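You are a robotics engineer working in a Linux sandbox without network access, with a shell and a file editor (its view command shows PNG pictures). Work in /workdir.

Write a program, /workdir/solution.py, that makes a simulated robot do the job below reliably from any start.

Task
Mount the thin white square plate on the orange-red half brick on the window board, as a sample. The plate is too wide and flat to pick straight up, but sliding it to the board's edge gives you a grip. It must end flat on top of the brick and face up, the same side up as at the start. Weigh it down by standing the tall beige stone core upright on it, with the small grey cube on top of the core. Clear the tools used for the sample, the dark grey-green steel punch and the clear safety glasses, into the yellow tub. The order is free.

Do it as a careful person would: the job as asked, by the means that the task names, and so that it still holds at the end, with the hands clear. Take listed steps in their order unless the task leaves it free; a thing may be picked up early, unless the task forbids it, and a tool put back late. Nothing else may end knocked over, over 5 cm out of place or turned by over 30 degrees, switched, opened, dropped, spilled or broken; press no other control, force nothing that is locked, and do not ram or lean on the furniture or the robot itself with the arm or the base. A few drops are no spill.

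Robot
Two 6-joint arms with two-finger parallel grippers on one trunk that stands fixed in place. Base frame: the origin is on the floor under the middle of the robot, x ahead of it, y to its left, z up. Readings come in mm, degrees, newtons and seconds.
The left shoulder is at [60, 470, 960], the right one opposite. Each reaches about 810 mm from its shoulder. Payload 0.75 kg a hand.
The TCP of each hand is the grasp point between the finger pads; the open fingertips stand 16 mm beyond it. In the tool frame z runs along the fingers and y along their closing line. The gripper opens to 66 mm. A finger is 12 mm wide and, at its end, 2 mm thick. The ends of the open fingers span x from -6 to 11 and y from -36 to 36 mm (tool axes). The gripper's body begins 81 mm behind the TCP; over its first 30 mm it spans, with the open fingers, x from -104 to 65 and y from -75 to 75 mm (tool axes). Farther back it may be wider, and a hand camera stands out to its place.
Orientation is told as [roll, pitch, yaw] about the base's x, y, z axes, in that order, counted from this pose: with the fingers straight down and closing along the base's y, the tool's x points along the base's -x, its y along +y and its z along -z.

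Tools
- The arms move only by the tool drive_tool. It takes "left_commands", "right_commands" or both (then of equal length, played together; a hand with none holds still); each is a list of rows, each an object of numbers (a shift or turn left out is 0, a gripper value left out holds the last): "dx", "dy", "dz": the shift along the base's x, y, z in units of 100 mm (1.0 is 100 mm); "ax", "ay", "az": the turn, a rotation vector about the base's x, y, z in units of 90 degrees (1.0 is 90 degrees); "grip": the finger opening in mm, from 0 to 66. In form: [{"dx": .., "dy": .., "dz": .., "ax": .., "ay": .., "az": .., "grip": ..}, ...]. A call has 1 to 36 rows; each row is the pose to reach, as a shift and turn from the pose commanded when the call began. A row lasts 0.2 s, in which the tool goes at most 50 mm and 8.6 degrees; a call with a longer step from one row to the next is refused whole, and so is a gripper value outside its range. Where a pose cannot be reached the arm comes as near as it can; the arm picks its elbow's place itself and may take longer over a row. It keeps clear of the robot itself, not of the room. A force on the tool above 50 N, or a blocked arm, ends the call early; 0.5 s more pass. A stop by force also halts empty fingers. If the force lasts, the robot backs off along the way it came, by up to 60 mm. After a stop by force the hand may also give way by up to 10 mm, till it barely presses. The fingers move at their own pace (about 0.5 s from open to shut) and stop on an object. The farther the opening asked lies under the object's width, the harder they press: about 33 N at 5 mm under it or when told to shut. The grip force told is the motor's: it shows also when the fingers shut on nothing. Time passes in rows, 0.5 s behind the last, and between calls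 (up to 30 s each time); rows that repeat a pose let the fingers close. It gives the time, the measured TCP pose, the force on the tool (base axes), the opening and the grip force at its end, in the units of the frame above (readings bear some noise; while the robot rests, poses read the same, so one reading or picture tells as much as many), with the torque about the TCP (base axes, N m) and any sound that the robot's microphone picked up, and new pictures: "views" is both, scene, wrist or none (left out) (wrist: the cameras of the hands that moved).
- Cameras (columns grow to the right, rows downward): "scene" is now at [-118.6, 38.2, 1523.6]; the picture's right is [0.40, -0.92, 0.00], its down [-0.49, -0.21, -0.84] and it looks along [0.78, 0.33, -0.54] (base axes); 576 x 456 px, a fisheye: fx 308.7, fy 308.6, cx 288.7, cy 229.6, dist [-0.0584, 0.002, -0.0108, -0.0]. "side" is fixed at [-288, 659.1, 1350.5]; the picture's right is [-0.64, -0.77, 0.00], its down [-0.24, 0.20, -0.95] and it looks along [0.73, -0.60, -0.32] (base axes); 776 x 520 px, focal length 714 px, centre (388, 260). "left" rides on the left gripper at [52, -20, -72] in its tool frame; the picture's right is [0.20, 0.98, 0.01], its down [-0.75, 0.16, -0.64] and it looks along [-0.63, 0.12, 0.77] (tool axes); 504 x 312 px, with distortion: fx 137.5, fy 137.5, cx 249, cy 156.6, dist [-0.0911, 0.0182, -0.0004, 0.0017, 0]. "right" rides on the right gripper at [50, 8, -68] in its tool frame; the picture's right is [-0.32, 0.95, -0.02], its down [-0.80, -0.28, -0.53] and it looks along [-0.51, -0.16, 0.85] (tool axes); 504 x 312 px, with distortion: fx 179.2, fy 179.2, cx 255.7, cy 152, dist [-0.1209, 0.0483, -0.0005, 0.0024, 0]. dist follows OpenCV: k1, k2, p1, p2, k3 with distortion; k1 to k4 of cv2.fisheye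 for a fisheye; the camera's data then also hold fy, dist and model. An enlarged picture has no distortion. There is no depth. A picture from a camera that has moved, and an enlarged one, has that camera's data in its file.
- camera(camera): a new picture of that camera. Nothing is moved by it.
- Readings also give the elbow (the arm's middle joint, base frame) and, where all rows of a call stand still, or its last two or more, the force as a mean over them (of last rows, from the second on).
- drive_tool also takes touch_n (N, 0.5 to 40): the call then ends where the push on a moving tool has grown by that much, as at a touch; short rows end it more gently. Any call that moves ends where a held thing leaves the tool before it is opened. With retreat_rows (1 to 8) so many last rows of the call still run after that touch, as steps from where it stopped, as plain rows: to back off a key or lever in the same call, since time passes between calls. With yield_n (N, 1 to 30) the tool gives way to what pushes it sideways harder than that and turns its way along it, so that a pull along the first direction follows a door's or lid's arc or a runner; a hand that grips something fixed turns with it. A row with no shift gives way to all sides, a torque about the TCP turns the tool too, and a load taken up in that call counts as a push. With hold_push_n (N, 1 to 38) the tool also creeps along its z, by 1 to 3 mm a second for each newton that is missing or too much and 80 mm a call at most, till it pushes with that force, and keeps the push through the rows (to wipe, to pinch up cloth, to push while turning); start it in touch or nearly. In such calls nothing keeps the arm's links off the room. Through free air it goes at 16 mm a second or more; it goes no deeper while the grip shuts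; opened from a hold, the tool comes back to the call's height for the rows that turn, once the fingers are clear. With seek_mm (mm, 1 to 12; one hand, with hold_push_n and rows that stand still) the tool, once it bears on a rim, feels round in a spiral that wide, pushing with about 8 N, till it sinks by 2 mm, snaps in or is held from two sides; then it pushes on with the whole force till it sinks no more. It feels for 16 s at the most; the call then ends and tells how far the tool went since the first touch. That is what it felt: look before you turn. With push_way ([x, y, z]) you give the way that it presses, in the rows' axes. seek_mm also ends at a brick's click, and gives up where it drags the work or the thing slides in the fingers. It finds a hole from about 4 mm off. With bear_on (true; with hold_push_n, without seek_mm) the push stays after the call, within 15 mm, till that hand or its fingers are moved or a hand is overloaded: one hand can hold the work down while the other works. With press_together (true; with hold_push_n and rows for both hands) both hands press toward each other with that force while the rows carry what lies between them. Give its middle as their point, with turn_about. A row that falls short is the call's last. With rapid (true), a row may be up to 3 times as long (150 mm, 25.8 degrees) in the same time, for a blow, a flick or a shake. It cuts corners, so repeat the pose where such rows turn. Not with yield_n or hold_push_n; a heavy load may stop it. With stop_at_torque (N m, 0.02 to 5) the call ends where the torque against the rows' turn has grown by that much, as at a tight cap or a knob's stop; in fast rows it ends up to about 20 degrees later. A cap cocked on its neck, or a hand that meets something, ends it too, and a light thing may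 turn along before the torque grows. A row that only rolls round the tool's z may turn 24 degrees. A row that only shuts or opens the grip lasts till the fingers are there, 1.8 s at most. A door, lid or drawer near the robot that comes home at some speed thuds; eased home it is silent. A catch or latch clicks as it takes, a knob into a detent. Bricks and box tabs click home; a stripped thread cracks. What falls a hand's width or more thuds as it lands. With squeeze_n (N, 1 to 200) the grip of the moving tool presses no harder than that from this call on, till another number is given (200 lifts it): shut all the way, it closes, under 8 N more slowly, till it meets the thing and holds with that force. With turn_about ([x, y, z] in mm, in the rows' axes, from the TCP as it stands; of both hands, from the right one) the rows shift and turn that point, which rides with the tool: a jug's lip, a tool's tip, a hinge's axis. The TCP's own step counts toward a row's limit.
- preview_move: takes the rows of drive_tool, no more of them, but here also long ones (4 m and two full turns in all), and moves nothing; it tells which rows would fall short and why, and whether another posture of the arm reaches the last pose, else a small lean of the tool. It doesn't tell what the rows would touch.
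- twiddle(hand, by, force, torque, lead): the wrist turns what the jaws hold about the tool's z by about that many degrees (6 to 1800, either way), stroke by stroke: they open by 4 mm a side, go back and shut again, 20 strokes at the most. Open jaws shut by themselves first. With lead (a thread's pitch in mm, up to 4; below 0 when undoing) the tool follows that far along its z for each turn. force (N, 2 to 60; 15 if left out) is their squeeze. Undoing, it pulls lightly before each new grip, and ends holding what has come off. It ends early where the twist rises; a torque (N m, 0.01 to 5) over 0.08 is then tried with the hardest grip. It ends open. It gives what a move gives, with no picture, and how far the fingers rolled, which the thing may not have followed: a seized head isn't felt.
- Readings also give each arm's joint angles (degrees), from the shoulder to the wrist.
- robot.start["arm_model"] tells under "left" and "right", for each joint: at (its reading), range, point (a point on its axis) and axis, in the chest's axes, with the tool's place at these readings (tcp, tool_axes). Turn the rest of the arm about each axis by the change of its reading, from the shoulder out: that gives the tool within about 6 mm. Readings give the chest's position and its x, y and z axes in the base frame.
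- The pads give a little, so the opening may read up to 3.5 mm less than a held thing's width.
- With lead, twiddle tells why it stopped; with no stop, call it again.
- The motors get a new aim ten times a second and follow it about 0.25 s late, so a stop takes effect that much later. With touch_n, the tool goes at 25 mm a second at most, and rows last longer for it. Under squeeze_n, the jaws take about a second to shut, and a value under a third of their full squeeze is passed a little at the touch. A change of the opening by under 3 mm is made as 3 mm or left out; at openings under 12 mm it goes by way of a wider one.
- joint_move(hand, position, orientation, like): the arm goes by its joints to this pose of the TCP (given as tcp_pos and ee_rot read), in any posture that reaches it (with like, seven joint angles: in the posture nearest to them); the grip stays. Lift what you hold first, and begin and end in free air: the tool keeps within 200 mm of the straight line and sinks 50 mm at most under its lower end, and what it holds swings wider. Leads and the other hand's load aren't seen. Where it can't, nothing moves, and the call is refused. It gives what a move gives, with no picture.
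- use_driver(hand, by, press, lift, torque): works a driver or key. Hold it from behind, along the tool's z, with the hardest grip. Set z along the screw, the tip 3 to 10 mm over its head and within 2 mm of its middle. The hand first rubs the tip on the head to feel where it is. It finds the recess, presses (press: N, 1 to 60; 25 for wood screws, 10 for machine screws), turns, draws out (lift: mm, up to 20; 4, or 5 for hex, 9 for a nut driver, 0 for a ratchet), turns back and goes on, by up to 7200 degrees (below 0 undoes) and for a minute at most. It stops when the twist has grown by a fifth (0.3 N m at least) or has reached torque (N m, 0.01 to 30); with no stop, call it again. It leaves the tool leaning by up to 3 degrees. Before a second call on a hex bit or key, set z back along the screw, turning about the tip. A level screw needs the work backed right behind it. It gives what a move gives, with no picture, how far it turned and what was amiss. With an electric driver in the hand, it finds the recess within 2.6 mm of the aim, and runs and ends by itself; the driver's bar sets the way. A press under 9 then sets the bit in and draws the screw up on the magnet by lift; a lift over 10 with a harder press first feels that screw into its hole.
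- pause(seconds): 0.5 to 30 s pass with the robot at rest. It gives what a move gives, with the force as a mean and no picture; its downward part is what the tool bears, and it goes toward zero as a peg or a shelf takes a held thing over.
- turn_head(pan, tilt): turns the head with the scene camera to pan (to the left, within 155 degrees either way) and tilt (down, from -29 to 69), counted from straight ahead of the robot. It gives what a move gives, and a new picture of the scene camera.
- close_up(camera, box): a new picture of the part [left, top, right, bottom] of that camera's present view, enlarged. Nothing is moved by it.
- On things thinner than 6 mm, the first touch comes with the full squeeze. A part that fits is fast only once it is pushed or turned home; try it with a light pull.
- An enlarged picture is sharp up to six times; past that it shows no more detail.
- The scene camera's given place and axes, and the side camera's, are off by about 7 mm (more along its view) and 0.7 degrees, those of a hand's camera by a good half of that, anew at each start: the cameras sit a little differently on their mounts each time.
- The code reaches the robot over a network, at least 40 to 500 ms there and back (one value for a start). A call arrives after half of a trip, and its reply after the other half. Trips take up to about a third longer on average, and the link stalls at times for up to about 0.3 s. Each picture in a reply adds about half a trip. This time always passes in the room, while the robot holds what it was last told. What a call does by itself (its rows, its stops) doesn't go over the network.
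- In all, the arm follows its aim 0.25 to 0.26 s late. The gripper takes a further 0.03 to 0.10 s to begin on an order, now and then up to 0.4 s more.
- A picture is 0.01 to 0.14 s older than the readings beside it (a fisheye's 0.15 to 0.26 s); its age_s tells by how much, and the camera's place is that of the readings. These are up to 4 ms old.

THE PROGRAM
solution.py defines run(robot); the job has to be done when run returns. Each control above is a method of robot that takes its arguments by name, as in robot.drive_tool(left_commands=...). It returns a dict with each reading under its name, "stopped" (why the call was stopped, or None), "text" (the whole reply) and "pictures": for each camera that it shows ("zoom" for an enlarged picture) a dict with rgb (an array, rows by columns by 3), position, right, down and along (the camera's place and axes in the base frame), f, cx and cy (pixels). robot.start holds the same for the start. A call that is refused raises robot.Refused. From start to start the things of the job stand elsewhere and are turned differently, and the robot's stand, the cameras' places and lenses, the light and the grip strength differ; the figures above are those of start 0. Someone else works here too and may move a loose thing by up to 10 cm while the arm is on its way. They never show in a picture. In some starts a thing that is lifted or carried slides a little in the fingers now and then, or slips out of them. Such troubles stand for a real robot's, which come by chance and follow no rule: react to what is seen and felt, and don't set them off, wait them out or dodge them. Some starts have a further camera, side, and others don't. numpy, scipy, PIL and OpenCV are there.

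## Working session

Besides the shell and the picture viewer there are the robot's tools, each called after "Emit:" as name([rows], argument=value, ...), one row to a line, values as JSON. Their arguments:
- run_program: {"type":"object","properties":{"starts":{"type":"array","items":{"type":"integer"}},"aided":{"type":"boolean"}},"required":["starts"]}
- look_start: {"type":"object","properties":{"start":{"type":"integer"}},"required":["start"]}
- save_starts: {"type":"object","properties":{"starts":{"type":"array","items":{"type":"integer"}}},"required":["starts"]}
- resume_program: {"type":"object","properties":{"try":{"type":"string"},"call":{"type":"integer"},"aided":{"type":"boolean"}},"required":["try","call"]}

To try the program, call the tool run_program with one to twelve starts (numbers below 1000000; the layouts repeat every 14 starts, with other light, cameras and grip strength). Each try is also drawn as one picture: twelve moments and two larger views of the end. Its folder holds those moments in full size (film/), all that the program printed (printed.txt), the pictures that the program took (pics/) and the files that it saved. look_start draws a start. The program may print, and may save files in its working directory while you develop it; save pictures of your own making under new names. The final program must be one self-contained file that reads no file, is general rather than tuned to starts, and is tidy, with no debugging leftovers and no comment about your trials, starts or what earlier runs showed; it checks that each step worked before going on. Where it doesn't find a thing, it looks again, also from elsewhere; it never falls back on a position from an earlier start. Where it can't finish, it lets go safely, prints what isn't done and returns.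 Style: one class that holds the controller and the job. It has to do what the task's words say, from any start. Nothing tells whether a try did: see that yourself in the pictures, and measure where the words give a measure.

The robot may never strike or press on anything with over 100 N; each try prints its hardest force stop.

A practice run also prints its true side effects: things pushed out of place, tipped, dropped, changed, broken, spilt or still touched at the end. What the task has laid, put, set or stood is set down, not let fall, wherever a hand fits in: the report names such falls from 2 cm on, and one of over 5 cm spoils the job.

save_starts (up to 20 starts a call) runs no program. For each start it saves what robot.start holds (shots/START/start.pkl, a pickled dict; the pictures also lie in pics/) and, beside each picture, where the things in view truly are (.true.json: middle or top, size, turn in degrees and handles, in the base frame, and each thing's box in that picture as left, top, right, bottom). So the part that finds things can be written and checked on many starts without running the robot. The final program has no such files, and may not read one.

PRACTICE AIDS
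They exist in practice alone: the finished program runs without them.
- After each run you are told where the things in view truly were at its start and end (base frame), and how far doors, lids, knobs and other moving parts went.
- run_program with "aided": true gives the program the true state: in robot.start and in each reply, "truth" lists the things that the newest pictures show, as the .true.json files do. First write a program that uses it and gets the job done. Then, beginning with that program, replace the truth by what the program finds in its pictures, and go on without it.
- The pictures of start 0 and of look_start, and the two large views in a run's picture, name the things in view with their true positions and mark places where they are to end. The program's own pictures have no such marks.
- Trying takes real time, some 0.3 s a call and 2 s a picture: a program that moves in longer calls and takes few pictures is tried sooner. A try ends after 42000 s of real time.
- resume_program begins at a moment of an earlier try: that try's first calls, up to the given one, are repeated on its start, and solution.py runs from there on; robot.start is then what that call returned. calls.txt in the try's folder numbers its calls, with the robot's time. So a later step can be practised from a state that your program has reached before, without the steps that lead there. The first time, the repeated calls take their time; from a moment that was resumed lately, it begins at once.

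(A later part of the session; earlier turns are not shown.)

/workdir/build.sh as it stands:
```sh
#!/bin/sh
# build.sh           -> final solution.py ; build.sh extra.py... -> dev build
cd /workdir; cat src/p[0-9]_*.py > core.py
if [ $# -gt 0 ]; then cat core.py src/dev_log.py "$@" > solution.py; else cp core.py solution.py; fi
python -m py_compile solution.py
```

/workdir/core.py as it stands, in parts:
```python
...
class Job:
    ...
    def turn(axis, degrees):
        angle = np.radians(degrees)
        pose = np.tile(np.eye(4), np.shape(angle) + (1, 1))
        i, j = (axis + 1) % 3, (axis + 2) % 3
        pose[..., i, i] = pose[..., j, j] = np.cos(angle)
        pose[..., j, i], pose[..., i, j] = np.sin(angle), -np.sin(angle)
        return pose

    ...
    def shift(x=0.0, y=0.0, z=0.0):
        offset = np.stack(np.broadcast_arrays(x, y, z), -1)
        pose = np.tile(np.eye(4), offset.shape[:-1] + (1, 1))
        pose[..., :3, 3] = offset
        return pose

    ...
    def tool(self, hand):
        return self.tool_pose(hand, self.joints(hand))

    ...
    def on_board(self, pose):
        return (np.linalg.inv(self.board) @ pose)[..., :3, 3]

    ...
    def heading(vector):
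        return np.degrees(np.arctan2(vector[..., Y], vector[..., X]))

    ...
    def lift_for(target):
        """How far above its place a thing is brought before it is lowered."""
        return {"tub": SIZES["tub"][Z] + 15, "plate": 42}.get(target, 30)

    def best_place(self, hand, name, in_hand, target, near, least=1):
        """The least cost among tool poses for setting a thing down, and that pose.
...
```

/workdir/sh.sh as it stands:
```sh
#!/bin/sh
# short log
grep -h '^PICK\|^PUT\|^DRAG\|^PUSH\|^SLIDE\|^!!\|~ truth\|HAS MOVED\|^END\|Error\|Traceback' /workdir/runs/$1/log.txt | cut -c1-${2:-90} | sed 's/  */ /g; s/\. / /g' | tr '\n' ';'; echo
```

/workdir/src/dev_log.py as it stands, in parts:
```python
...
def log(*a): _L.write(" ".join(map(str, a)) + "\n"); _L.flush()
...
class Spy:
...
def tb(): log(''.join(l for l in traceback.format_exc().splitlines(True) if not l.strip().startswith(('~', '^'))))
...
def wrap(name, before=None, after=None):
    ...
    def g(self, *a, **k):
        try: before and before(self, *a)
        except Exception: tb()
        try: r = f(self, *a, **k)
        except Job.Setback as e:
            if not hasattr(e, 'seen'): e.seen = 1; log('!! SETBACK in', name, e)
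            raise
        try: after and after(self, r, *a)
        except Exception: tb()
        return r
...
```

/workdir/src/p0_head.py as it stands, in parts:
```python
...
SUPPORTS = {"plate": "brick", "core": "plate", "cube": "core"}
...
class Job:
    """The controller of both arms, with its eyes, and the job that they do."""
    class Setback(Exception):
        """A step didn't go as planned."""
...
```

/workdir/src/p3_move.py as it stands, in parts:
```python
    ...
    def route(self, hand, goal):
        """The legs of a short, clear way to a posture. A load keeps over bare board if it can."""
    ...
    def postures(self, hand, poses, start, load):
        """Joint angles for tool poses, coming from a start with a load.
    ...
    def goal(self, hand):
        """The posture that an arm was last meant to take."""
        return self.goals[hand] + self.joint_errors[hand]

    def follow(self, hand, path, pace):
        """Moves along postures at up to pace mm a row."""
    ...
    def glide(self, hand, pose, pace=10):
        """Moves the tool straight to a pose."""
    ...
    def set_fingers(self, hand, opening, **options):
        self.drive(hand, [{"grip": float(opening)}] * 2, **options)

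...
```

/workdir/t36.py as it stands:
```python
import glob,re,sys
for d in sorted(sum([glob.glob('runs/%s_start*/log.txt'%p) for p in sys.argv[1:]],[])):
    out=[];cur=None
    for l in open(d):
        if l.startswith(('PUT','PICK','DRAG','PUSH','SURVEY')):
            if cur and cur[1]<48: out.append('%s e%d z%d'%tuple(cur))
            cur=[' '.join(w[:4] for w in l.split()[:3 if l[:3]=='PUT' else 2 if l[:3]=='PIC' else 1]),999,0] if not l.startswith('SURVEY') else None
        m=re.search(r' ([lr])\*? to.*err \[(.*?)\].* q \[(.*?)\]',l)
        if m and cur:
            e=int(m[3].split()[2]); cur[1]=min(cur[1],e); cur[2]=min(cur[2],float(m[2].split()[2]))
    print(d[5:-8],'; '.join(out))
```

Emit:
run_program(starts=[34,43,45,46,48,49,50,51,52,53,54,55], aided=true)

```text
start 34: the program ran to its end; ended at 1057 s after 381 calls; force stops 0; side effects: none; picture: runs/026_start34/film.png
truly, at the start (base frame, mm): safety glasses middle [286.0, 203.0, 884.0], turned -87.0 degrees; rinsing tub middle [402.0, 402.0, 930.0], turned 82.0 degrees; masonry punch middle [370.0, 221.0, 875.0], turned -82.0 degrees; blank face plate middle [365.0, 51.0, 870.0], turned 76.0 degrees; half brick middle [350.0, -81.0, 896.0], turned -55.0 degrees; stone core middle [477.0, -25.0, 938.0], turned -134.0 degrees; cement mortar cube middle [473.0, 127.0, 885.0], turned -126.0 degrees; long batten middle [302.0, -1007.0, 978.0], turned -85.0 degrees; front window right casement middle [595.0, 64.0, 1447.0], turned to 0.0 degrees (shut 0.0, open 75.0); yellow card middle [260.0, 501.0, 866.0], its own corners [[232.0, 526.0, 865.0], [237.0, 471.0, 865.0], [287.0, 475.0, 865.0], [282.0, 530.0, 865.0]], 100% lying open
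truly, at the end (base frame, mm): safety glasses middle [431.0, 374.0, 935.0], turned 40.0 degrees; rinsing tub middle [408.0, 396.0, 930.0], turned 84.0 degrees; masonry punch middle [411.0, 401.0, 939.0], turned 41.0 degrees; blank face plate middle [350.0, -82.0, 932.0], turned 67.0 degrees; half brick middle [350.0, -81.0, 896.0], turned -55.0 degrees; stone core middle [349.0, -80.0, 1009.0], turned 172.0 degrees; cement mortar cube middle [347.0, -80.0, 1101.0], turned -149.0 degrees; yellow card middle [260.0, 501.0, 866.0], its own corners [[232.0, 526.0, 865.0], [237.0, 471.0, 865.0], [287.0, 475.0, 865.0], [282.0, 530.0, 865.0]], 100% lying open; laser level middle [334.0, 642.0, 986.0], turned -99.0 degrees; laser level power button middle [267.0, 653.0, 907.0], slid to -0.0 (shut 0.0, open 3.0); offcut of red cord middle [297.0, 759.0, 870.0]
truly, parts that move: front window right casement turns from 0 (shut) to 75 (open) degrees: 0 at the start, 0 to 0 on the way, 0 at the end; laser level head turns from 0 (shut) to 360 (open) degrees: 0 at the start, 0 to 0 on the way, 0 at the end; laser level power button slides from 0 (shut) to 3 (open) mm: -0 at the start, -0 to -0 on the way, -0 at the end; front window left casement turns from 0 (shut) to 75 (open) degrees: 0 at the start, 0 to 0 on the way, 0 at the end
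Setback: someone has moved the punch
The job is done.

start 43: the program ran to its end; ended at 797 s after 339 calls; force stops 0; side effects: none; picture: runs/026_start43/film.png
truly, at the start (base frame, mm): safety glasses middle [396.0, 186.0, 884.0], turned 80.0 degrees; rinsing tub middle [529.0, 323.0, 930.0], turned -107.0 degrees; masonry punch middle [452.0, 172.0, 876.0], turned -92.0 degrees; blank face plate middle [405.0, 6.0, 870.0], turned 151.0 degrees; half brick middle [401.0, -122.0, 896.0], turned -1.0 degrees; stone core middle [521.0, -89.0, 938.0], turned -143.0 degrees; cement mortar cube middle [557.0, 64.0, 885.0], turned -24.0 degrees; scrap of red barrier tape middle [494.0, -219.0, 871.0], its own corners [[413.0, -211.0, 865.0], [425.0, -261.0, 869.0], [574.0, -227.0, 868.0], [563.0, -179.0, 865.0]], 81% lying open
truly, at the end (base frame, mm): safety glasses middle [499.0, 302.0, 935.0], turned 92.0 degrees; rinsing tub middle [530.0, 317.0, 930.0], turned -108.0 degrees; masonry punch middle [531.0, 311.0, 939.0], turned -70.0 degrees; blank face plate middle [409.0, -122.0, 932.0], turned 122.0 degrees; half brick middle [401.0, -122.0, 896.0], turned -1.0 degrees; stone core middle [406.0, -119.0, 1009.0], turned 169.0 degrees; cement mortar cube middle [400.0, -116.0, 1101.0], turned -60.0 degrees; yellow card middle [414.0, 468.0, 866.0], its own corners [[390.0, 496.0, 865.0], [388.0, 441.0, 865.0], [438.0, 440.0, 865.0], [440.0, 495.0, 866.0]], 100% lying open; laser level head middle [508.0, 600.0, 1020.0], turned to 0.0 degrees (shut 0.0, open 360.0); laser level middle [503.0, 601.0, 986.0], turned -105.0 degrees
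truly, parts that move: laser level head turns from 0 (shut) to 360 (open) degrees: 0 at the start, 0 to 0 on the way, 0 at the end; laser level power button slides from 0 (shut) to 3 (open) mm: -0 at the start, -0 to -0 on the way, -0 at the end; front window right casement turns from 0 (shut) to 75 (open) degrees: 0 at the start, 0 to 0 on the way, 0 at the end; front window left casement turns from 0 (shut) to 75 (open) degrees: 0 at the start, 0 to 0 on the way, 0 at the end
The job is done.

start 45: the program ran to its end; ended at 1022 s after 376 calls; force stops 0; side effects: none; picture: runs/026_start45/film.png
truly, at the start (base frame, mm): safety glasses middle [314.0, 172.0, 893.0], turned 91.0 degrees; rinsing tub middle [406.0, 395.0, 939.0], turned 3.0 degrees; masonry punch middle [371.0, 212.0, 884.0], turned 87.0 degrees; blank face plate middle [327.0, 18.0, 878.0], turned -112.0 degrees; half brick middle [294.0, -121.0, 905.0], turned 82.0 degrees; stone core middle [448.0, -110.0, 946.0], turned 95.0 degrees; cement mortar cube middle [483.0, 123.0, 894.0], turned 103.0 degrees; long batten middle [182.0, -1026.0, 987.0], turned -92.0 degrees
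truly, at the end (base frame, mm): safety glasses middle [422.0, 363.0, 944.0], turned -168.0 degrees; rinsing tub middle [404.0, 394.0, 939.0], turned 5.0 degrees; masonry punch middle [409.0, 396.0, 947.0], turned 30.0 degrees; blank face plate middle [294.0, -122.0, 940.0], turned -136.0 degrees; half brick middle [294.0, -121.0, 905.0], turned 82.0 degrees; stone core middle [293.0, -122.0, 1017.0], turned 100.0 degrees; cement mortar cube middle [292.0, -121.0, 1110.0], turned 20.0 degrees; yellow card middle [324.0, 476.0, 875.0], its own corners [[300.0, 504.0, 874.0], [298.0, 449.0, 874.0], [347.0, 447.0, 874.0], [350.0, 502.0, 874.0]], 100% lying open; laser level middle [415.0, 607.0, 994.0], turned -106.0 degrees; scrap of red barrier tape middle [392.0, -212.0, 879.0], its own corners [[312.0, -204.0, 874.0], [323.0, -254.0, 878.0], [472.0, -222.0, 876.0], [462.0, -173.0, 874.0]], 81% lying open; offcut of red cord middle [423.0, 703.0, 879.0]
truly, parts that move: laser level head turns from 0 (shut) to 360 (open) degrees: 0 at the start, 0 to 0 on the way, 0 at the end; laser level power button slides from 0 (shut) to 3 (open) mm: -0 at the start, -0 to -0 on the way, -0 at the end; front window right casement turns from 0 (shut) to 75 (open) degrees: 0 at the start, 0 to 0 on the way, 0 at the end; front window left casement turns from 0 (shut) to 75 (open) degrees: 0 at the start, 0 to 0 on the way, 0 at the end
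Setback: something has been moved
The job is done.

start 46: the program ran to its end; ended at 982 s after 358 calls; force stops 0; side effects: none; picture: runs/026_start46/film.png
truly, at the start (base frame, mm): safety glasses middle [393.0, 236.0, 892.0], turned 96.0 degrees; rinsing tub middle [518.0, 343.0, 938.0], turned -98.0 degrees; masonry punch middle [466.0, 181.0, 883.0], turned -71.0 degrees; blank face plate middle [457.0, 22.0, 877.0], turned 90.0 degrees; half brick middle [387.0, -102.0, 904.0], turned -87.0 degrees; stone core middle [505.0, -76.0, 945.0], turned 25.0 degrees; cement mortar cube middle [561.0, 205.0, 893.0], turned -90.0 degrees; long batten middle [272.0, -1017.0, 985.0], turned -92.0 degrees; yellow card middle [402.0, 485.0, 874.0], its own corners [[378.0, 513.0, 873.0], [376.0, 458.0, 873.0], [426.0, 457.0, 873.0], [428.0, 512.0, 873.0]], 100% lying open
truly, at the end (base frame, mm): safety glasses middle [484.0, 336.0, 943.0], turned 105.0 degrees; rinsing tub middle [518.0, 342.0, 938.0], turned -97.0 degrees; masonry punch middle [522.0, 338.0, 946.0], turned -69.0 degrees; blank face plate middle [382.0, -100.0, 939.0], turned 114.0 degrees; half brick middle [387.0, -102.0, 904.0], turned -87.0 degrees; stone core middle [384.0, -102.0, 1016.0], turned -27.0 degrees; cement mortar cube middle [378.0, -95.0, 1109.0], turned -154.0 degrees; yellow card middle [402.0, 485.0, 874.0], its own corners [[378.0, 513.0, 873.0], [376.0, 458.0, 873.0], [426.0, 457.0, 873.0], [428.0, 512.0, 873.0]], 100% lying open; laser level head middle [497.0, 616.0, 1028.0], turned to 0.0 degrees (shut 0.0, open 360.0); laser level middle [492.0, 617.0, 993.0], turned -106.0 degrees
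truly, parts that move: laser level head turns from 0 (shut) to 360 (open) degrees: 0 at the start, 0 to 0 on the way, 0 at the end; laser level power button slides from 0 (shut) to 3 (open) mm: -0 at the start, -0 to -0 on the way, -0 at the end; front window right casement turns from 0 (shut) to 75 (open) degrees: 0 at the start, 0 to 0 on the way, 0 at the end; front window left casement turns from 0 (shut) to 75 (open) degrees: 0 at the start, 0 to 0 on the way, 0 at the end
Setback: something has been moved
Setback: the left arm was stopped: stopped in row 9 (left hand): the held thing left the tool; the commanded pose is now the measured one
The job is done.

start 48: the program ran to its end; ended at 866 s after 335 calls; force stops 0; side effects: none; picture: runs/026_start48/film.png
truly, at the start (base frame, mm): safety glasses middle [286.0, 203.0, 884.0], turned -87.0 degrees; rinsing tub middle [402.0, 402.0, 930.0], turned 82.0 degrees; masonry punch middle [370.0, 221.0, 875.0], turned -82.0 degrees; blank face plate middle [365.0, 51.0, 870.0], turned 76.0 degrees; half brick middle [350.0, -81.0, 896.0], turned -55.0 degrees; stone core middle [477.0, -25.0, 938.0], turned -134.0 degrees; cement mortar cube middle [473.0, 127.0, 885.0], turned -126.0 degrees; long batten middle [302.0, -1007.0, 978.0], turned -85.0 degrees; yellow card middle [260.0, 501.0, 866.0], its own corners [[232.0, 526.0, 865.0], [237.0, 471.0, 865.0], [287.0, 475.0, 865.0], [282.0, 530.0, 865.0]], 100% lying open; front window right casement middle [595.0, 64.0, 1447.0], turned to 0.0 degrees (shut 0.0, open 75.0)
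truly, at the end (base frame, mm): safety glasses middle [437.0, 379.0, 935.0], turned 35.0 degrees; rinsing tub middle [408.0, 396.0, 930.0], turned 83.0 degrees; masonry punch middle [411.0, 401.0, 939.0], turned 43.0 degrees; blank face plate middle [352.0, -82.0, 932.0], turned 72.0 degrees; half brick middle [350.0, -81.0, 896.0], turned -55.0 degrees; stone core middle [351.0, -82.0, 1009.0], turned 172.0 degrees; cement mortar cube middle [345.0, -75.0, 1101.0], turned -163.0 degrees; yellow card middle [260.0, 501.0, 866.0], its own corners [[232.0, 526.0, 865.0], [237.0, 471.0, 865.0], [287.0, 475.0, 865.0], [282.0, 530.0, 865.0]], 100% lying open; laser level middle [334.0, 642.0, 986.0], turned -99.0 degrees; offcut of red cord middle [297.0, 759.0, 870.0]
truly, parts that move: front window right casement turns from 0 (shut) to 75 (open) degrees: 0 at the start, 0 to 0 on the way, 0 at the end; laser level head turns from 0 (shut) to 360 (open) degrees: 0 at the start, 0 to 0 on the way, 0 at the end; laser level power button slides from 0 (shut) to 3 (open) mm: -0 at the start, -0 to -0 on the way, -0 at the end; front window left casement turns from 0 (shut) to 75 (open) degrees: 0 at the start, 0 to 0 on the way, 0 at the end
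The job is done.

start 49: the program ran to its end; ended at 900 s after 334 calls; force stops 0; side effects: none; picture: runs/026_start49/film.png
truly, at the start (base frame, mm): safety glasses middle [343.0, 227.0, 892.0], turned 74.0 degrees; rinsing tub middle [472.0, 443.0, 938.0], turned -93.0 degrees; masonry punch middle [413.0, 261.0, 883.0], turned -90.0 degrees; blank face plate middle [481.0, 97.0, 878.0], turned 76.0 degrees; half brick middle [342.0, -30.0, 904.0], turned -2.0 degrees; stone core middle [482.0, 6.0, 945.0], turned 104.0 degrees; cement mortar cube middle [528.0, 245.0, 893.0], turned 173.0 degrees; scrap of red barrier tape middle [434.0, -128.0, 879.0], its own corners [[353.0, -120.0, 873.0], [364.0, -170.0, 877.0], [513.0, -138.0, 875.0], [504.0, -89.0, 873.0]], 81% lying open
truly, at the end (base frame, mm): safety glasses middle [446.0, 422.0, 943.0], turned -60.0 degrees; rinsing tub middle [471.0, 444.0, 938.0], turned -94.0 degrees; masonry punch middle [475.0, 440.0, 947.0], turned -48.0 degrees; blank face plate middle [346.0, -29.0, 939.0], turned 31.0 degrees; half brick middle [342.0, -30.0, 904.0], turned -2.0 degrees; stone core middle [343.0, -30.0, 1017.0], turned 56.0 degrees; cement mortar cube middle [338.0, -29.0, 1109.0], turned 120.0 degrees; yellow card middle [363.0, 559.0, 874.0], its own corners [[339.0, 588.0, 873.0], [337.0, 533.0, 873.0], [387.0, 531.0, 873.0], [389.0, 586.0, 873.0]], 100% lying open; laser level head middle [458.0, 690.0, 1028.0], turned to 0.0 degrees (shut 0.0, open 360.0); laser level middle [453.0, 691.0, 994.0], turned -106.0 degrees
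truly, parts that move: laser level head turns from 0 (shut) to 360 (open) degrees: 0 at the start, 0 to 0 on the way, 0 at the end; laser level power button slides from 0 (shut) to 3 (open) mm: -0 at the start, -0 to -0 on the way, -0 at the end; front window left casement turns from 0 (shut) to 75 (open) degrees: 0 at the start, 0 to 0 on the way, 0 at the end; front window right casement turns from 0 (shut) to 75 (open) degrees: 0 at the start, 0 to 0 on the way, 0 at the end
Setback: something has been moved
The job is done.

start 50: the program ran to its end; ended at 895 s after 308 calls; force stops 0; side effects: none; picture: runs/026_start50/film.png
truly, at the start (base frame, mm): safety glasses middle [312.0, 450.0, 877.0], turned 97.0 degrees; rinsing tub middle [451.0, 496.0, 923.0], turned -92.0 degrees; masonry punch middle [395.0, 318.0, 868.0], turned -68.0 degrees; blank face plate middle [383.0, 144.0, 862.0], turned -90.0 degrees; half brick middle [315.0, 29.0, 889.0], turned -3.0 degrees; stone core middle [401.0, 9.0, 930.0], turned 16.0 degrees; cement mortar cube middle [516.0, 210.0, 878.0], turned -92.0 degrees; long batten middle [182.0, -881.0, 971.0], turned -93.0 degrees; yellow card middle [346.0, 618.0, 859.0], its own corners [[322.0, 647.0, 858.0], [319.0, 592.0, 858.0], [369.0, 590.0, 858.0], [372.0, 645.0, 858.0]], 100% lying open
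truly, at the end (base frame, mm): safety glasses middle [426.0, 474.0, 928.0], turned 126.0 degrees; rinsing tub middle [449.0, 496.0, 923.0], turned -94.0 degrees; masonry punch middle [453.0, 493.0, 931.0], turned -43.0 degrees; blank face plate middle [318.0, 26.0, 924.0], turned -115.0 degrees; half brick middle [315.0, 29.0, 889.0], turned -3.0 degrees; stone core middle [317.0, 27.0, 1001.0], turned -11.0 degrees; cement mortar cube middle [316.0, 27.0, 1094.0], turned -110.0 degrees; yellow card middle [346.0, 618.0, 859.0], its own corners [[322.0, 647.0, 858.0], [319.0, 592.0, 858.0], [369.0, 590.0, 858.0], [372.0, 645.0, 858.0]], 100% lying open; laser level middle [439.0, 749.0, 978.0], turned -107.0 degrees
truly, parts that move: laser level head turns from 0 (shut) to 360 (open) degrees: 0 at the start, 0 to 0 on the way, 0 at the end; laser level power button slides from 0 (shut) to 3 (open) mm: -0 at the start, -0 to -0 on the way, -0 at the end; front window right casement turns from 0 (shut) to 75 (open) degrees: 0 at the start, 0 to 0 on the way, 0 at the end; front window left casement turns from 0 (shut) to 75 (open) degrees: 0 at the start, 0 to 0 on the way, 0 at the end
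Setback: lost sight of the glasses
The job is done.

start 51: the program ran to its end; ended at 909 s after 374 calls; force stops 0; side effects: none; picture: runs/026_start51/film.png
truly, at the start (base frame, mm): safety glasses middle [390.0, 250.0, 887.0], turned -81.0 degrees; rinsing tub middle [466.0, 430.0, 934.0], turned 19.0 degrees; masonry punch middle [451.0, 244.0, 879.0], turned -94.0 degrees; blank face plate middle [432.0, 59.0, 873.0], turned 109.0 degrees; half brick middle [426.0, -73.0, 899.0], turned 6.0 degrees; stone core middle [558.0, 11.0, 941.0], turned 61.0 degrees; cement mortar cube middle [530.0, 188.0, 888.0], turned 104.0 degrees; yellow card middle [363.0, 514.0, 869.0], its own corners [[336.0, 539.0, 869.0], [341.0, 484.0, 869.0], [391.0, 489.0, 869.0], [385.0, 544.0, 869.0]], 100% lying open
truly, at the end (base frame, mm): safety glasses middle [497.0, 426.0, 938.0], turned 64.0 degrees; rinsing tub middle [463.0, 424.0, 934.0], turned 23.0 degrees; masonry punch middle [460.0, 435.0, 945.0], turned -77.0 degrees; blank face plate middle [430.0, -71.0, 935.0], turned 106.0 degrees; half brick middle [426.0, -73.0, 899.0], turned 6.0 degrees; stone core middle [429.0, -71.0, 1012.0], turned 74.0 degrees; cement mortar cube middle [424.0, -66.0, 1105.0], turned 30.0 degrees; yellow card middle [363.0, 514.0, 869.0], its own corners [[336.0, 539.0, 869.0], [341.0, 484.0, 869.0], [391.0, 489.0, 869.0], [385.0, 544.0, 869.0]], 100% lying open; laser level power button middle [367.0, 667.0, 910.0], slid to -0.0 (shut 0.0, open 3.0); laser level middle [434.0, 657.0, 989.0], turned -98.0 degrees; offcut of red cord middle [368.0, 741.0, 873.0]
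truly, parts that move: laser level head turns from 0 (shut) to 360 (open) degrees: 0 at the start, 0 to 0 on the way, 0 at the end; laser level power button slides from 0 (shut) to 3 (open) mm: -0 at the start, -0 to -0 on the way, -0 at the end; front window right casement turns from 0 (shut) to 75 (open) degrees: 0 at the start, 0 to 0 on the way, 0 at the end; front window left casement turns from 0 (shut) to 75 (open) degrees: 0 at the start, 0 to 0 on the way, 0 at the end
The job is done.

start 52: the program ran to its end; ended at 871 s after 330 calls; force stops 0; side effects: none; picture: runs/026_start52/film.png
truly, at the start (base frame, mm): safety glasses middle [352.0, 98.0, 878.0], turned -90.0 degrees; rinsing tub middle [466.0, 304.0, 924.0], turned -167.0 degrees; masonry punch middle [414.0, 131.0, 869.0], turned -84.0 degrees; blank face plate middle [331.0, -41.0, 864.0], turned 158.0 degrees; half brick middle [339.0, -148.0, 890.0], turned 87.0 degrees; stone core middle [456.0, -32.0, 931.0], turned 6.0 degrees; cement mortar cube middle [507.0, 134.0, 879.0], turned -159.0 degrees; yellow card middle [351.0, 434.0, 860.0], its own corners [[328.0, 463.0, 859.0], [324.0, 408.0, 859.0], [374.0, 404.0, 859.0], [378.0, 459.0, 859.0]], 100% lying open
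truly, at the end (base frame, mm): safety glasses middle [436.0, 288.0, 929.0], turned 99.0 degrees; rinsing tub middle [468.0, 301.0, 924.0], turned -168.0 degrees; masonry punch middle [470.0, 296.0, 933.0], turned -69.0 degrees; blank face plate middle [344.0, -149.0, 926.0], turned 135.0 degrees; half brick middle [339.0, -148.0, 890.0], turned 87.0 degrees; stone core middle [343.0, -149.0, 1003.0], turned 9.0 degrees; cement mortar cube middle [340.0, -145.0, 1095.0], turned 120.0 degrees; yellow card middle [351.0, 434.0, 860.0], its own corners [[328.0, 463.0, 859.0], [324.0, 408.0, 859.0], [374.0, 404.0, 859.0], [378.0, 459.0, 859.0]], 100% lying open; laser level power button middle [382.0, 583.0, 901.0], slid to -0.0 (shut 0.0, open 3.0); laser level middle [446.0, 562.0, 980.0], turned -108.0 degrees; scrap of red barrier tape middle [398.0, -256.0, 865.0], its own corners [[318.0, -245.0, 859.0], [327.0, -295.0, 863.0], [477.0, -268.0, 861.0], [469.0, -219.0, 859.0]], 81% lying open; offcut of red cord middle [435.0, 665.0, 864.0]
truly, parts that move: laser level power button slides from 0 (shut) to 3 (open) mm: -0 at the start, -0 to -0 on the way, -0 at the end; laser level head turns from 0 (shut) to 360 (open) degrees: 0 at the start, 0 to 0 on the way, 0 at the end; front window right casement turns from 0 (shut) to 75 (open) degrees: 0 at the start, 0 to 0 on the way, 0 at the end; front window left casement turns from 0 (shut) to 75 (open) degrees: 0 at the start, 0 to 0 on the way, 0 at the end
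The job is done.

start 53: the program ran to its end; ended at 1049 s after 415 calls; force stops 0; side effects: none; picture: runs/026_start53/film.png
truly, at the start (base frame, mm): safety glasses middle [387.0, 214.0, 881.0], turned -96.0 degrees; rinsing tub middle [507.0, 363.0, 927.0], turned -88.0 degrees; masonry punch middle [471.0, 137.0, 872.0], turned 84.0 degrees; blank face plate middle [526.0, -28.0, 866.0], turned 109.0 degrees; half brick middle [391.0, -89.0, 893.0], turned -110.0 degrees; stone core middle [549.0, -125.0, 934.0], turned -117.0 degrees; cement mortar cube middle [550.0, 83.0, 882.0], turned 172.0 degrees; long batten middle [227.0, -1020.0, 974.0], turned -94.0 degrees
truly, at the end (base frame, mm): safety glasses middle [531.0, 329.0, 932.0], turned 25.0 degrees; rinsing tub middle [509.0, 356.0, 927.0], turned -86.0 degrees; masonry punch middle [513.0, 360.0, 935.0], turned 36.0 degrees; blank face plate middle [393.0, -90.0, 928.0], turned 107.0 degrees; half brick middle [391.0, -89.0, 893.0], turned -110.0 degrees; stone core middle [391.0, -87.0, 1005.0], turned -154.0 degrees; cement mortar cube middle [385.0, -84.0, 1098.0], turned 121.0 degrees; yellow card middle [419.0, 476.0, 863.0], its own corners [[396.0, 505.0, 862.0], [392.0, 450.0, 862.0], [442.0, 447.0, 862.0], [446.0, 501.0, 862.0]], 100% lying open; laser level middle [514.0, 604.0, 982.0], turned -108.0 degrees
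truly, parts that move: laser level head turns from 0 (shut) to 360 (open) degrees: 0 at the start, 0 to 0 on the way, 0 at the end; laser level power button slides from 0 (shut) to 3 (open) mm: -0 at the start, -0 to -0 on the way, -0 at the end; front window left casement turns from 0 (shut) to 75 (open) degrees: 0 at the start, 0 to 0 on the way, 0 at the end; front window right casement turns from 0 (shut) to 75 (open) degrees: 0 at the start, 0 to 0 on the way, 0 at the end
Setback: the left arm was stopped: stopped in row 8 (left hand): the held thing left the tool; the commanded pose is now the measured one
Setback: the right arm was stopped: stopped in row 6 (right hand): the held thing left the tool; the commanded pose is now the measured one
The job is done.

start 54: the program ran to its end; ended at 986 s after 382 calls; force stops 0; side effects: none; picture: runs/026_start54/film.png
truly, at the start (base frame, mm): safety glasses middle [364.0, 93.0, 881.0], turned 96.0 degrees; rinsing tub middle [507.0, 348.0, 927.0], turned -109.0 degrees; masonry punch middle [432.0, 142.0, 873.0], turned -81.0 degrees; blank face plate middle [492.0, -38.0, 867.0], turned -10.0 degrees; half brick middle [401.0, -154.0, 893.0], turned 75.0 degrees; stone core middle [517.0, -176.0, 935.0], turned 109.0 degrees; cement mortar cube middle [505.0, 189.0, 882.0], turned 150.0 degrees; laser level head middle [500.0, 567.0, 1017.0], turned to 0.0 degrees (shut 0.0, open 360.0); laser level middle [495.0, 569.0, 983.0], turned -109.0 degrees; laser level power button middle [431.0, 591.0, 904.0], slid to -0.0 (shut 0.0, open 3.0); yellow card middle [398.0, 442.0, 863.0], its own corners [[375.0, 471.0, 862.0], [371.0, 416.0, 862.0], [421.0, 412.0, 862.0], [425.0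, 467.0, 862.0]], 100% lying open; scrap of red barrier tape middle [434.0, -249.0, 868.0], its own corners [[355.0, -236.0, 862.0], [363.0, -287.0, 866.0], [514.0, -262.0, 864.0], [506.0, -213.0, 862.0]], 81% lying open; offcut of red cord middle [505.0, 670.0, 867.0]
truly, at the end (base frame, mm): safety glasses middle [516.0, 309.0, 932.0], turned -22.0 degrees; rinsing tub middle [509.0, 341.0, 927.0], turned -107.0 degrees; masonry punch middle [520.0, 345.0, 938.0], turned -158.0 degrees; blank face plate middle [406.0, -154.0, 929.0], turned -53.0 degrees; half brick middle [401.0, -154.0, 893.0], turned 75.0 degrees; stone core middle [401.0, -154.0, 1006.0], turned 104.0 degrees; cement mortar cube middle [397.0, -153.0, 1098.0], turned 100.0 degrees; yellow card middle [398.0, 442.0, 863.0], its own corners [[375.0, 471.0, 862.0], [371.0, 416.0, 862.0], [421.0, 412.0, 862.0], [425.0, 467.0, 862.0]], 100% lying open; laser level middle [495.0, 569.0, 983.0], turned -109.0 degrees
truly, parts that move: laser level head turns from 0 (shut) to 360 (open) degrees: 0 at the start, 0 to 0 on the way, 0 at the end; laser level power button slides from 0 (shut) to 3 (open) mm: -0 at the start, -0 to -0 on the way, -0 at the end; front window right casement turns from 0 (shut) to 75 (open) degrees: 0 at the start, 0 to 0 on the way, 0 at the end; front window left casement turns from 0 (shut) to 75 (open) degrees: 0 at the start, 0 to 0 on the way, 0 at the end
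Setback: the cube can't be set down as it is held
Setback: the cube can't be set down as it is held
Setback: the cube can't be set down as it is held
The job is done.

start 55: the program ran to its end; ended at 899 s after 355 calls; force stops 0; side effects: none; picture: runs/026_start55/film.png
truly, at the start (base frame, mm): safety glasses middle [353.0, 160.0, 889.0], turned 91.0 degrees; rinsing tub middle [402.0, 403.0, 935.0], turned -94.0 degrees; masonry punch middle [412.0, 207.0, 880.0], turned -90.0 degrees; blank face plate middle [476.0, 84.0, 874.0], turned -138.0 degrees; half brick middle [390.0, -51.0, 901.0], turned -84.0 degrees; stone core middle [543.0, -18.0, 942.0], turned 0.0 degrees; cement mortar cube middle [473.0, 234.0, 890.0], turned 119.0 degrees; yellow card middle [301.0, 510.0, 871.0], its own corners [[273.0, 534.0, 870.0], [279.0, 480.0, 870.0], [329.0, 485.0, 870.0], [323.0, 540.0, 870.0]], 100% lying open; laser level head middle [377.0, 652.0, 1025.0], turned to 0.0 degrees (shut 0.0, open 360.0); laser level middle [372.0, 653.0, 990.0], turned -98.0 degrees; scrap of red barrier tape middle [469.0, -161.0, 875.0], its own corners [[389.0, -164.0, 870.0], [407.0, -212.0, 874.0], [550.0, -159.0, 872.0], [533.0, -112.0, 870.0]], 81% lying open
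truly, at the end (base frame, mm): safety glasses middle [374.0, 385.0, 940.0], turned -79.0 degrees; rinsing tub middle [404.0, 402.0, 935.0], turned -95.0 degrees; masonry punch middle [405.0, 397.0, 943.0], turned -61.0 degrees; blank face plate middle [388.0, -49.0, 936.0], turned -158.0 degrees; half brick middle [390.0, -51.0, 901.0], turned -84.0 degrees; stone core middle [391.0, -49.0, 1013.0], turned -46.0 degrees; cement mortar cube middle [388.0, -45.0, 1106.0], turned 30.0 degrees; laser level head middle [377.0, 652.0, 1025.0], turned to 0.0 degrees (shut 0.0, open 360.0); yellow card middle [301.0, 510.0, 871.0], its own corners [[273.0, 534.0, 870.0], [279.0, 480.0, 870.0], [329.0, 485.0, 870.0], [323.0, 540.0, 870.0]], 100% lying open; laser level middle [372.0, 653.0, 990.0], turned -98.0 degrees; offcut of red cord middle [353.0, 766.0, 875.0]
truly, parts that move: laser level head turns from 0 (shut) to 360 (open) degrees: 0 at the start, 0 to 0 on the way, 0 at the end; laser level power button slides from 0 (shut) to 3 (open) mm: -0 at the start, -0 to -0 on the way, -0 at the end; front window right casement turns from 0 (shut) to 75 (open) degrees: 0 at the start, 0 to 0 on the way, 0 at the end; front window left casement turns from 0 (shut) to 75 (open) degrees: 0 at the start, 0 to 0 on the way, 0 at the end
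Setback: someone has moved the punch
The job is done.
```

```bash
cd /workdir; cp -r src src_v5; for s in 53 50 54 34 55 46 51; do echo "== $s"; ./sh.sh 026_start$s 70 | sed 's/ ~ truth [0-9]* [a-z]* moved \[[ -]*[0-9] [ -]*[0-9] [ -]*[0-9]*\.\] tilt [0-9]*;//g; s/SETBACK in//g; s/ truth//g; s/PUT[^;]*;//g' | cut -c1-900; done; python t36.py 026
```

```text
== 53
PICK punch left b-97 l25;!!  advance the left arm was stopped: stopped in row 8 (left;SLIDE punch [11.3 -5.7];PICK punch left b-97 l15; ~ 102 punch moved [12 -4 -2.] tilt 113;PICK punch left b-90 l25;PICK glasses left b84 l30;DRAG [-106.3 76 -161 93.6]; ~ 232 plate moved [-159 88 0.] tilt 0;PICK plate left b-30 l70;PUSH [24.5 -9.9];PICK core right b0 l50;!!  put the right arm was stopped: stopped in row 6 (right h;PICK core right b10 l50;PICK cube left b-9 l50;END 415 1048.4 476.713016466;
== 50
PICK punch left b112 l30;PICK glasses left b97 l30; ~ 99 glasses moved [ 61 -71 0.] tilt 0;!!  has_moved lost sight of the glasses;PICK glasses left b98 l30;DRAG [-19.7 12.6 -93.7 15.6]; ~ 176 plate moved [-92 15 0.] tilt 0;PICK plate left b27 l58; ~ 194 plate moved [10 5 8.] tilt 7;PUSH [14.2 -0.8];PICK core left b-80 l60;PICK cube left b-2 l45;END 308 894.4 384.077969227;
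== 54
PICK punch left b-80 l35;PICK glasses left b-84 l30;DRAG [ -40.3 11.7 -153.8 45.6]; ~ 178 plate moved [-152 47 0.] tilt 0;PICK plate right b35 l67;PUSH [19.2 -2.3];PICK core right b0 l50;PICK cube left b61 l55;!!  put the cube can't be set down as it is held;!!  put the cube can't be set down as it is held;!!  put the cube can't be set down as it is held;PICK cube right b24 l30;END 382 985.2 427.774247284;
== 34
PICK punch left b98 l30; ~ 62 punch moved [-46 60 0.] tilt 0; HAS MOVED pun[ 89 575 10]e[ 2 -1 1];!!  take_hold someone has moved the punch;SLIDE punch [ 84.3 -68.5];PICK punch left b87 l15; ~ 98 glasses moved [-14 -2 0.] tilt 0; ~ 100 punch moved [ 81 -66 -3.] tilt 27;PICK punch left b87 l25;PICK glasses left b88 l30;DRAG [-11.2 5.1 -91.9 10.6]; ~ 229 plate moved [-89 10 0.] tilt 0;PICK plate right b35 l61; ~ 249 plate moved [10 8 9.] tilt 9;PUSH [25.5 4.3];PICK core right b20 l50;PICK cube left b-21 l45;END 381 1055.7 457.286991192;
== 55
PICK punch left b91 l20; ~ 61 punch moved [ 7 29 0.] tilt 0; HAS MOVED pun[131 522 10]e[ 2 8 -1];!!  take_hold someone has moved the punch;PICK punch left b91 l35;PICK glasses left b-88 l25;DRAG [ -11.1 0.5 -153 9.9]; ~ 204 plate moved [-155 6 0.] tilt 0;PICK plate left b-4 l70;PUSH [29.3 -3.6];PICK core right b20 l60;PICK cube left b28 l45;END 355 897.8 391.668767143;
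== 46
PICK punch left b109 l10;PICK glasses left b95 l30; ~ 104 glasses moved [ 18 -75 0.] tilt 0; HAS MOVED gla[ 62 474 19]e[-1 -1 0];!!  take_hold something has been moved;PICK glasses left b95 l15;!!  put the left arm was stopped: stopped in row 9 (left han;PICK glasses left b88 l20;DRAG [-24.2 0.6 -98.2 1.9]; ~ 207 plate moved [-94 7 0.] tilt 0;PICK plate left b-42 l76;PUSH [20.8 -3.7];PICK core right b20 l50;PICK cube left b18 l50;END 358 980.5 442.9404233;
== 51
PICK punch left b-93 l15;PICK punch left b54 l30;PICK glasses left b98 l30;DRAG [-34.3 -5.7 -42.1 -7.5]; ~ 229 plate moved [-44 -11 0.] tilt 0;PICK plate left b-29 l76;PUSH [17.7 -4.3];PICK core left b-20 l70;PICK cube left b16 l50;END 374 908.0 365.069434736;
026_start34 PUT cube core e45 z-2
026_start43 PICK punc e45 z-4; PUT punc tub e44 z-3; PICK glas e41 z-2; PUT cube core e40 z-1
026_start45 PUT cube core e46 z-5
026_start46 PICK punc e47 z-4; PUT punc tub e42 z-2; PICK glas e40 z0; PICK glas e36 z-1; PUT glas tub e45 z-2; PUT cube core e36 z-1
026_start48 PUT cube core e44 z-1
026_start49 
026_start50 
026_start51 PUT core plat e45 z-8; PUT cube core e39 z-2
026_start52 PICK punc e46 z-2; PUT cube core e39 z-1
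026_start53 DRAG e42 z-5; PUT cube core e37 z-3
026_start54 PICK cube e43 z-1; PUT cube core e31 z0; PUT cube boar e30 z-4
026_start55 PUT punc tub e47 z-1; PUT cube core e46 z-2
```

```bash
cd /workdir; grep -h -B4 -A6 'held thing left' runs/026_start53/log.txt | grep -v SETBACK | cut -c1-260 | sed 's/  */ /g'; cat x3.py; cat ed.py
```

```text
 72 t200 l* to [120.5 481.1 14.3] err [-0.4 -0.7 4.6] rot 0.3 q [ 29 33 80 27 60 -81] F [ 6 -2 12] w 40.5
 felt at [-0.4 -0.7 0.7]
 last punch s:0.41 l:0.34
 75 fingers 0 -> 23.4 force 32.9
 # 76 stopped in row 8 (left hand): the held thing left the tool; the commanded pose is now the measured one
 78 fingers 0 -> 0.0 force 23.7
 79 t218 l to [-222. 778.2 287.4] err [ 0.4 0.3 -0.7] rot 0.2 q [ -2 -45 109 0 116 68] F [ 7 1 10] w 0.0
SURVEY 83 cpu89 tub[140 693 65]e[ 7 -8 1]0.67 bri[ 56 234 31]e[ 1 -6 1]0.69 pla[185 304 4]e[ 0 -8 1]0.53 cor[214 210 72]e[-1 -8 1]0.58 pun[ 83 464 10]e[ 5 -9 1]0.38 gla[ 30 537 19]e[ 4 -6 1]0.49 cub[201 417 20]e[ 2 -8 1]0.49
ADVANCE punch cpu89
SLIDE punch [11.3 -5.7]
PICK punch left b-97 l15
--
 last core s:0.38 r:0.54
 323 fingers 0 -> 54.7 force 32.8
 324 t830 r* to [220.3 208.8 140. ] err [-0.5 -0.2 -9.6] rot 0.7 q [ 46 29 74 -49 53 74] F [-15 -16 -9] w 54.7
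PUT core plate
 # 325 stopped in row 6 (right hand): the held thing left the tool; the commanded pose is now the measured one
 327 fingers 0 -> 0.0 force 22.5
 328 t844 r to [ 69. 203.6 292.4] err [-1. -3. 2.7] rot 0.8 q [ 63 15 64 -50 90 78] F [10 16 5] w 0.0
 329 t848 r to [-125.4 -23.4 305.6] err [-1.4 -2.7 1.6] rot 0.3 q [ 44 -36 100 0 105 0] F [3 7 7] w 0.0
 330 t854 r to [-144. -158.5 287.4] err [-1.6 0.9 1. ] rot 0.3 q [ -2 -45 108 0 117 68] F [6 3 6] w 0.0
SURVEY 334 cpu382 tub[142 685 65]e[ 6 -9 1]0.57 bri[ 57 234 31]e[ 2 -6 1]0.42 pla[ 58 233 66]e[ 1 -6 1]0.58 cor[195 214 72]e[-2 -7 1]0.51 cub[204 417 20]e[ 4 -8 1]0.48
ADVANCE core cpu382
def run(robot):
    try:
        j=resumed(robot,'/workdir/runs/022_start27/d218_survey.pkl')
        j.advance('core'); j.survey()
        if np.linalg.norm(j.way_to_middle())>8: j.advance('core'); j.survey()
        j.push_plate(np.array([0,-20.])); j.survey()
        j.push_plate(j.way_to_middle()); j.survey()
    except Exception: tb(); raise
def sub(f,a,b,n=1):
    p='/workdir/src/'+f; s=open(p).read(); assert s.count(a)>=1,(f,a); assert n==0 or s.count(a)==n,(f,a,s.count(a)); open(p,'w').write(s.replace(a,b))
def method(f,name,text):
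    import re
    p='/workdir/src/'+f; s=open(p).read()
    m=re.search(r'(    @staticmethod\n)?    def '+name+r'\(.*?(?=\n\n    (def|@|#)|\n\n\ndef|\n?\Z)',s,re.S); assert m,name
    open(p,'w').write(s[:m.start()]+text.strip('\n')+s[m.end():] if text else s[:m.start()].rstrip('\n')+s[m.end():])
```

```bash
cd /workdir; cat > x4.py <<'E'
ORDER = tuple(SUPPORTS)
_put = Job.put; DONE = set()
def put(j, hand, target):
    n = j.held[hand][0]; rng = np.random.default_rng(int(j.board[0, 3] * 100))
    if n in DONE or n == 'cube': return _put(j, hand, target)
    DONE.add(n)
    _, pose = j.best_place(hand, *j.held[hand], target, j.goal(hand), least=-2)
    path = np.vstack(j.route(hand, j.postures(hand, j.shift(z=j.lift_for(target)) @ pose, j.goal(hand), n)))
    j.follow(hand, path[:max(2, int(len(path) * (rng.uniform(0.1, 0.5) if n == 'plate' else 0.25)))], 24)
    if n == 'core':
        t = j.tool(hand); c = j.shift(*t[:3, 3])
        j.glide(hand, c @ j.turn(Z, j.heading(j.board[:, X])) @ j.turn(X, -24) @ j.turn(Z, -j.heading(j.board[:, X])) @ np.linalg.inv(c) @ t)
    log('!! TEST DROP', n, j.on_board(j.tool(hand) @ j.held[hand][1]))
    j.set_fingers(hand, 66)
    if n == 'plate': j.glide(hand, j.tool(hand) @ j.shift(z=-40))
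    else: j.glide(hand, j.tool(hand) @ j.shift(z=-70))
    raise j.Setback('test drop')
Job.put = put
MOST_TRIES = 7
def run(robot):
    try:
        JOB[0] = j = Job(Spy(robot)); j.run()
    except Exception: tb(); raise
    log('END', j.robot.n, j.reading['t'], time.process_time())
E
sed -i '1d' x4.py; ./build.sh x4.py
```

```text
(no output)
```

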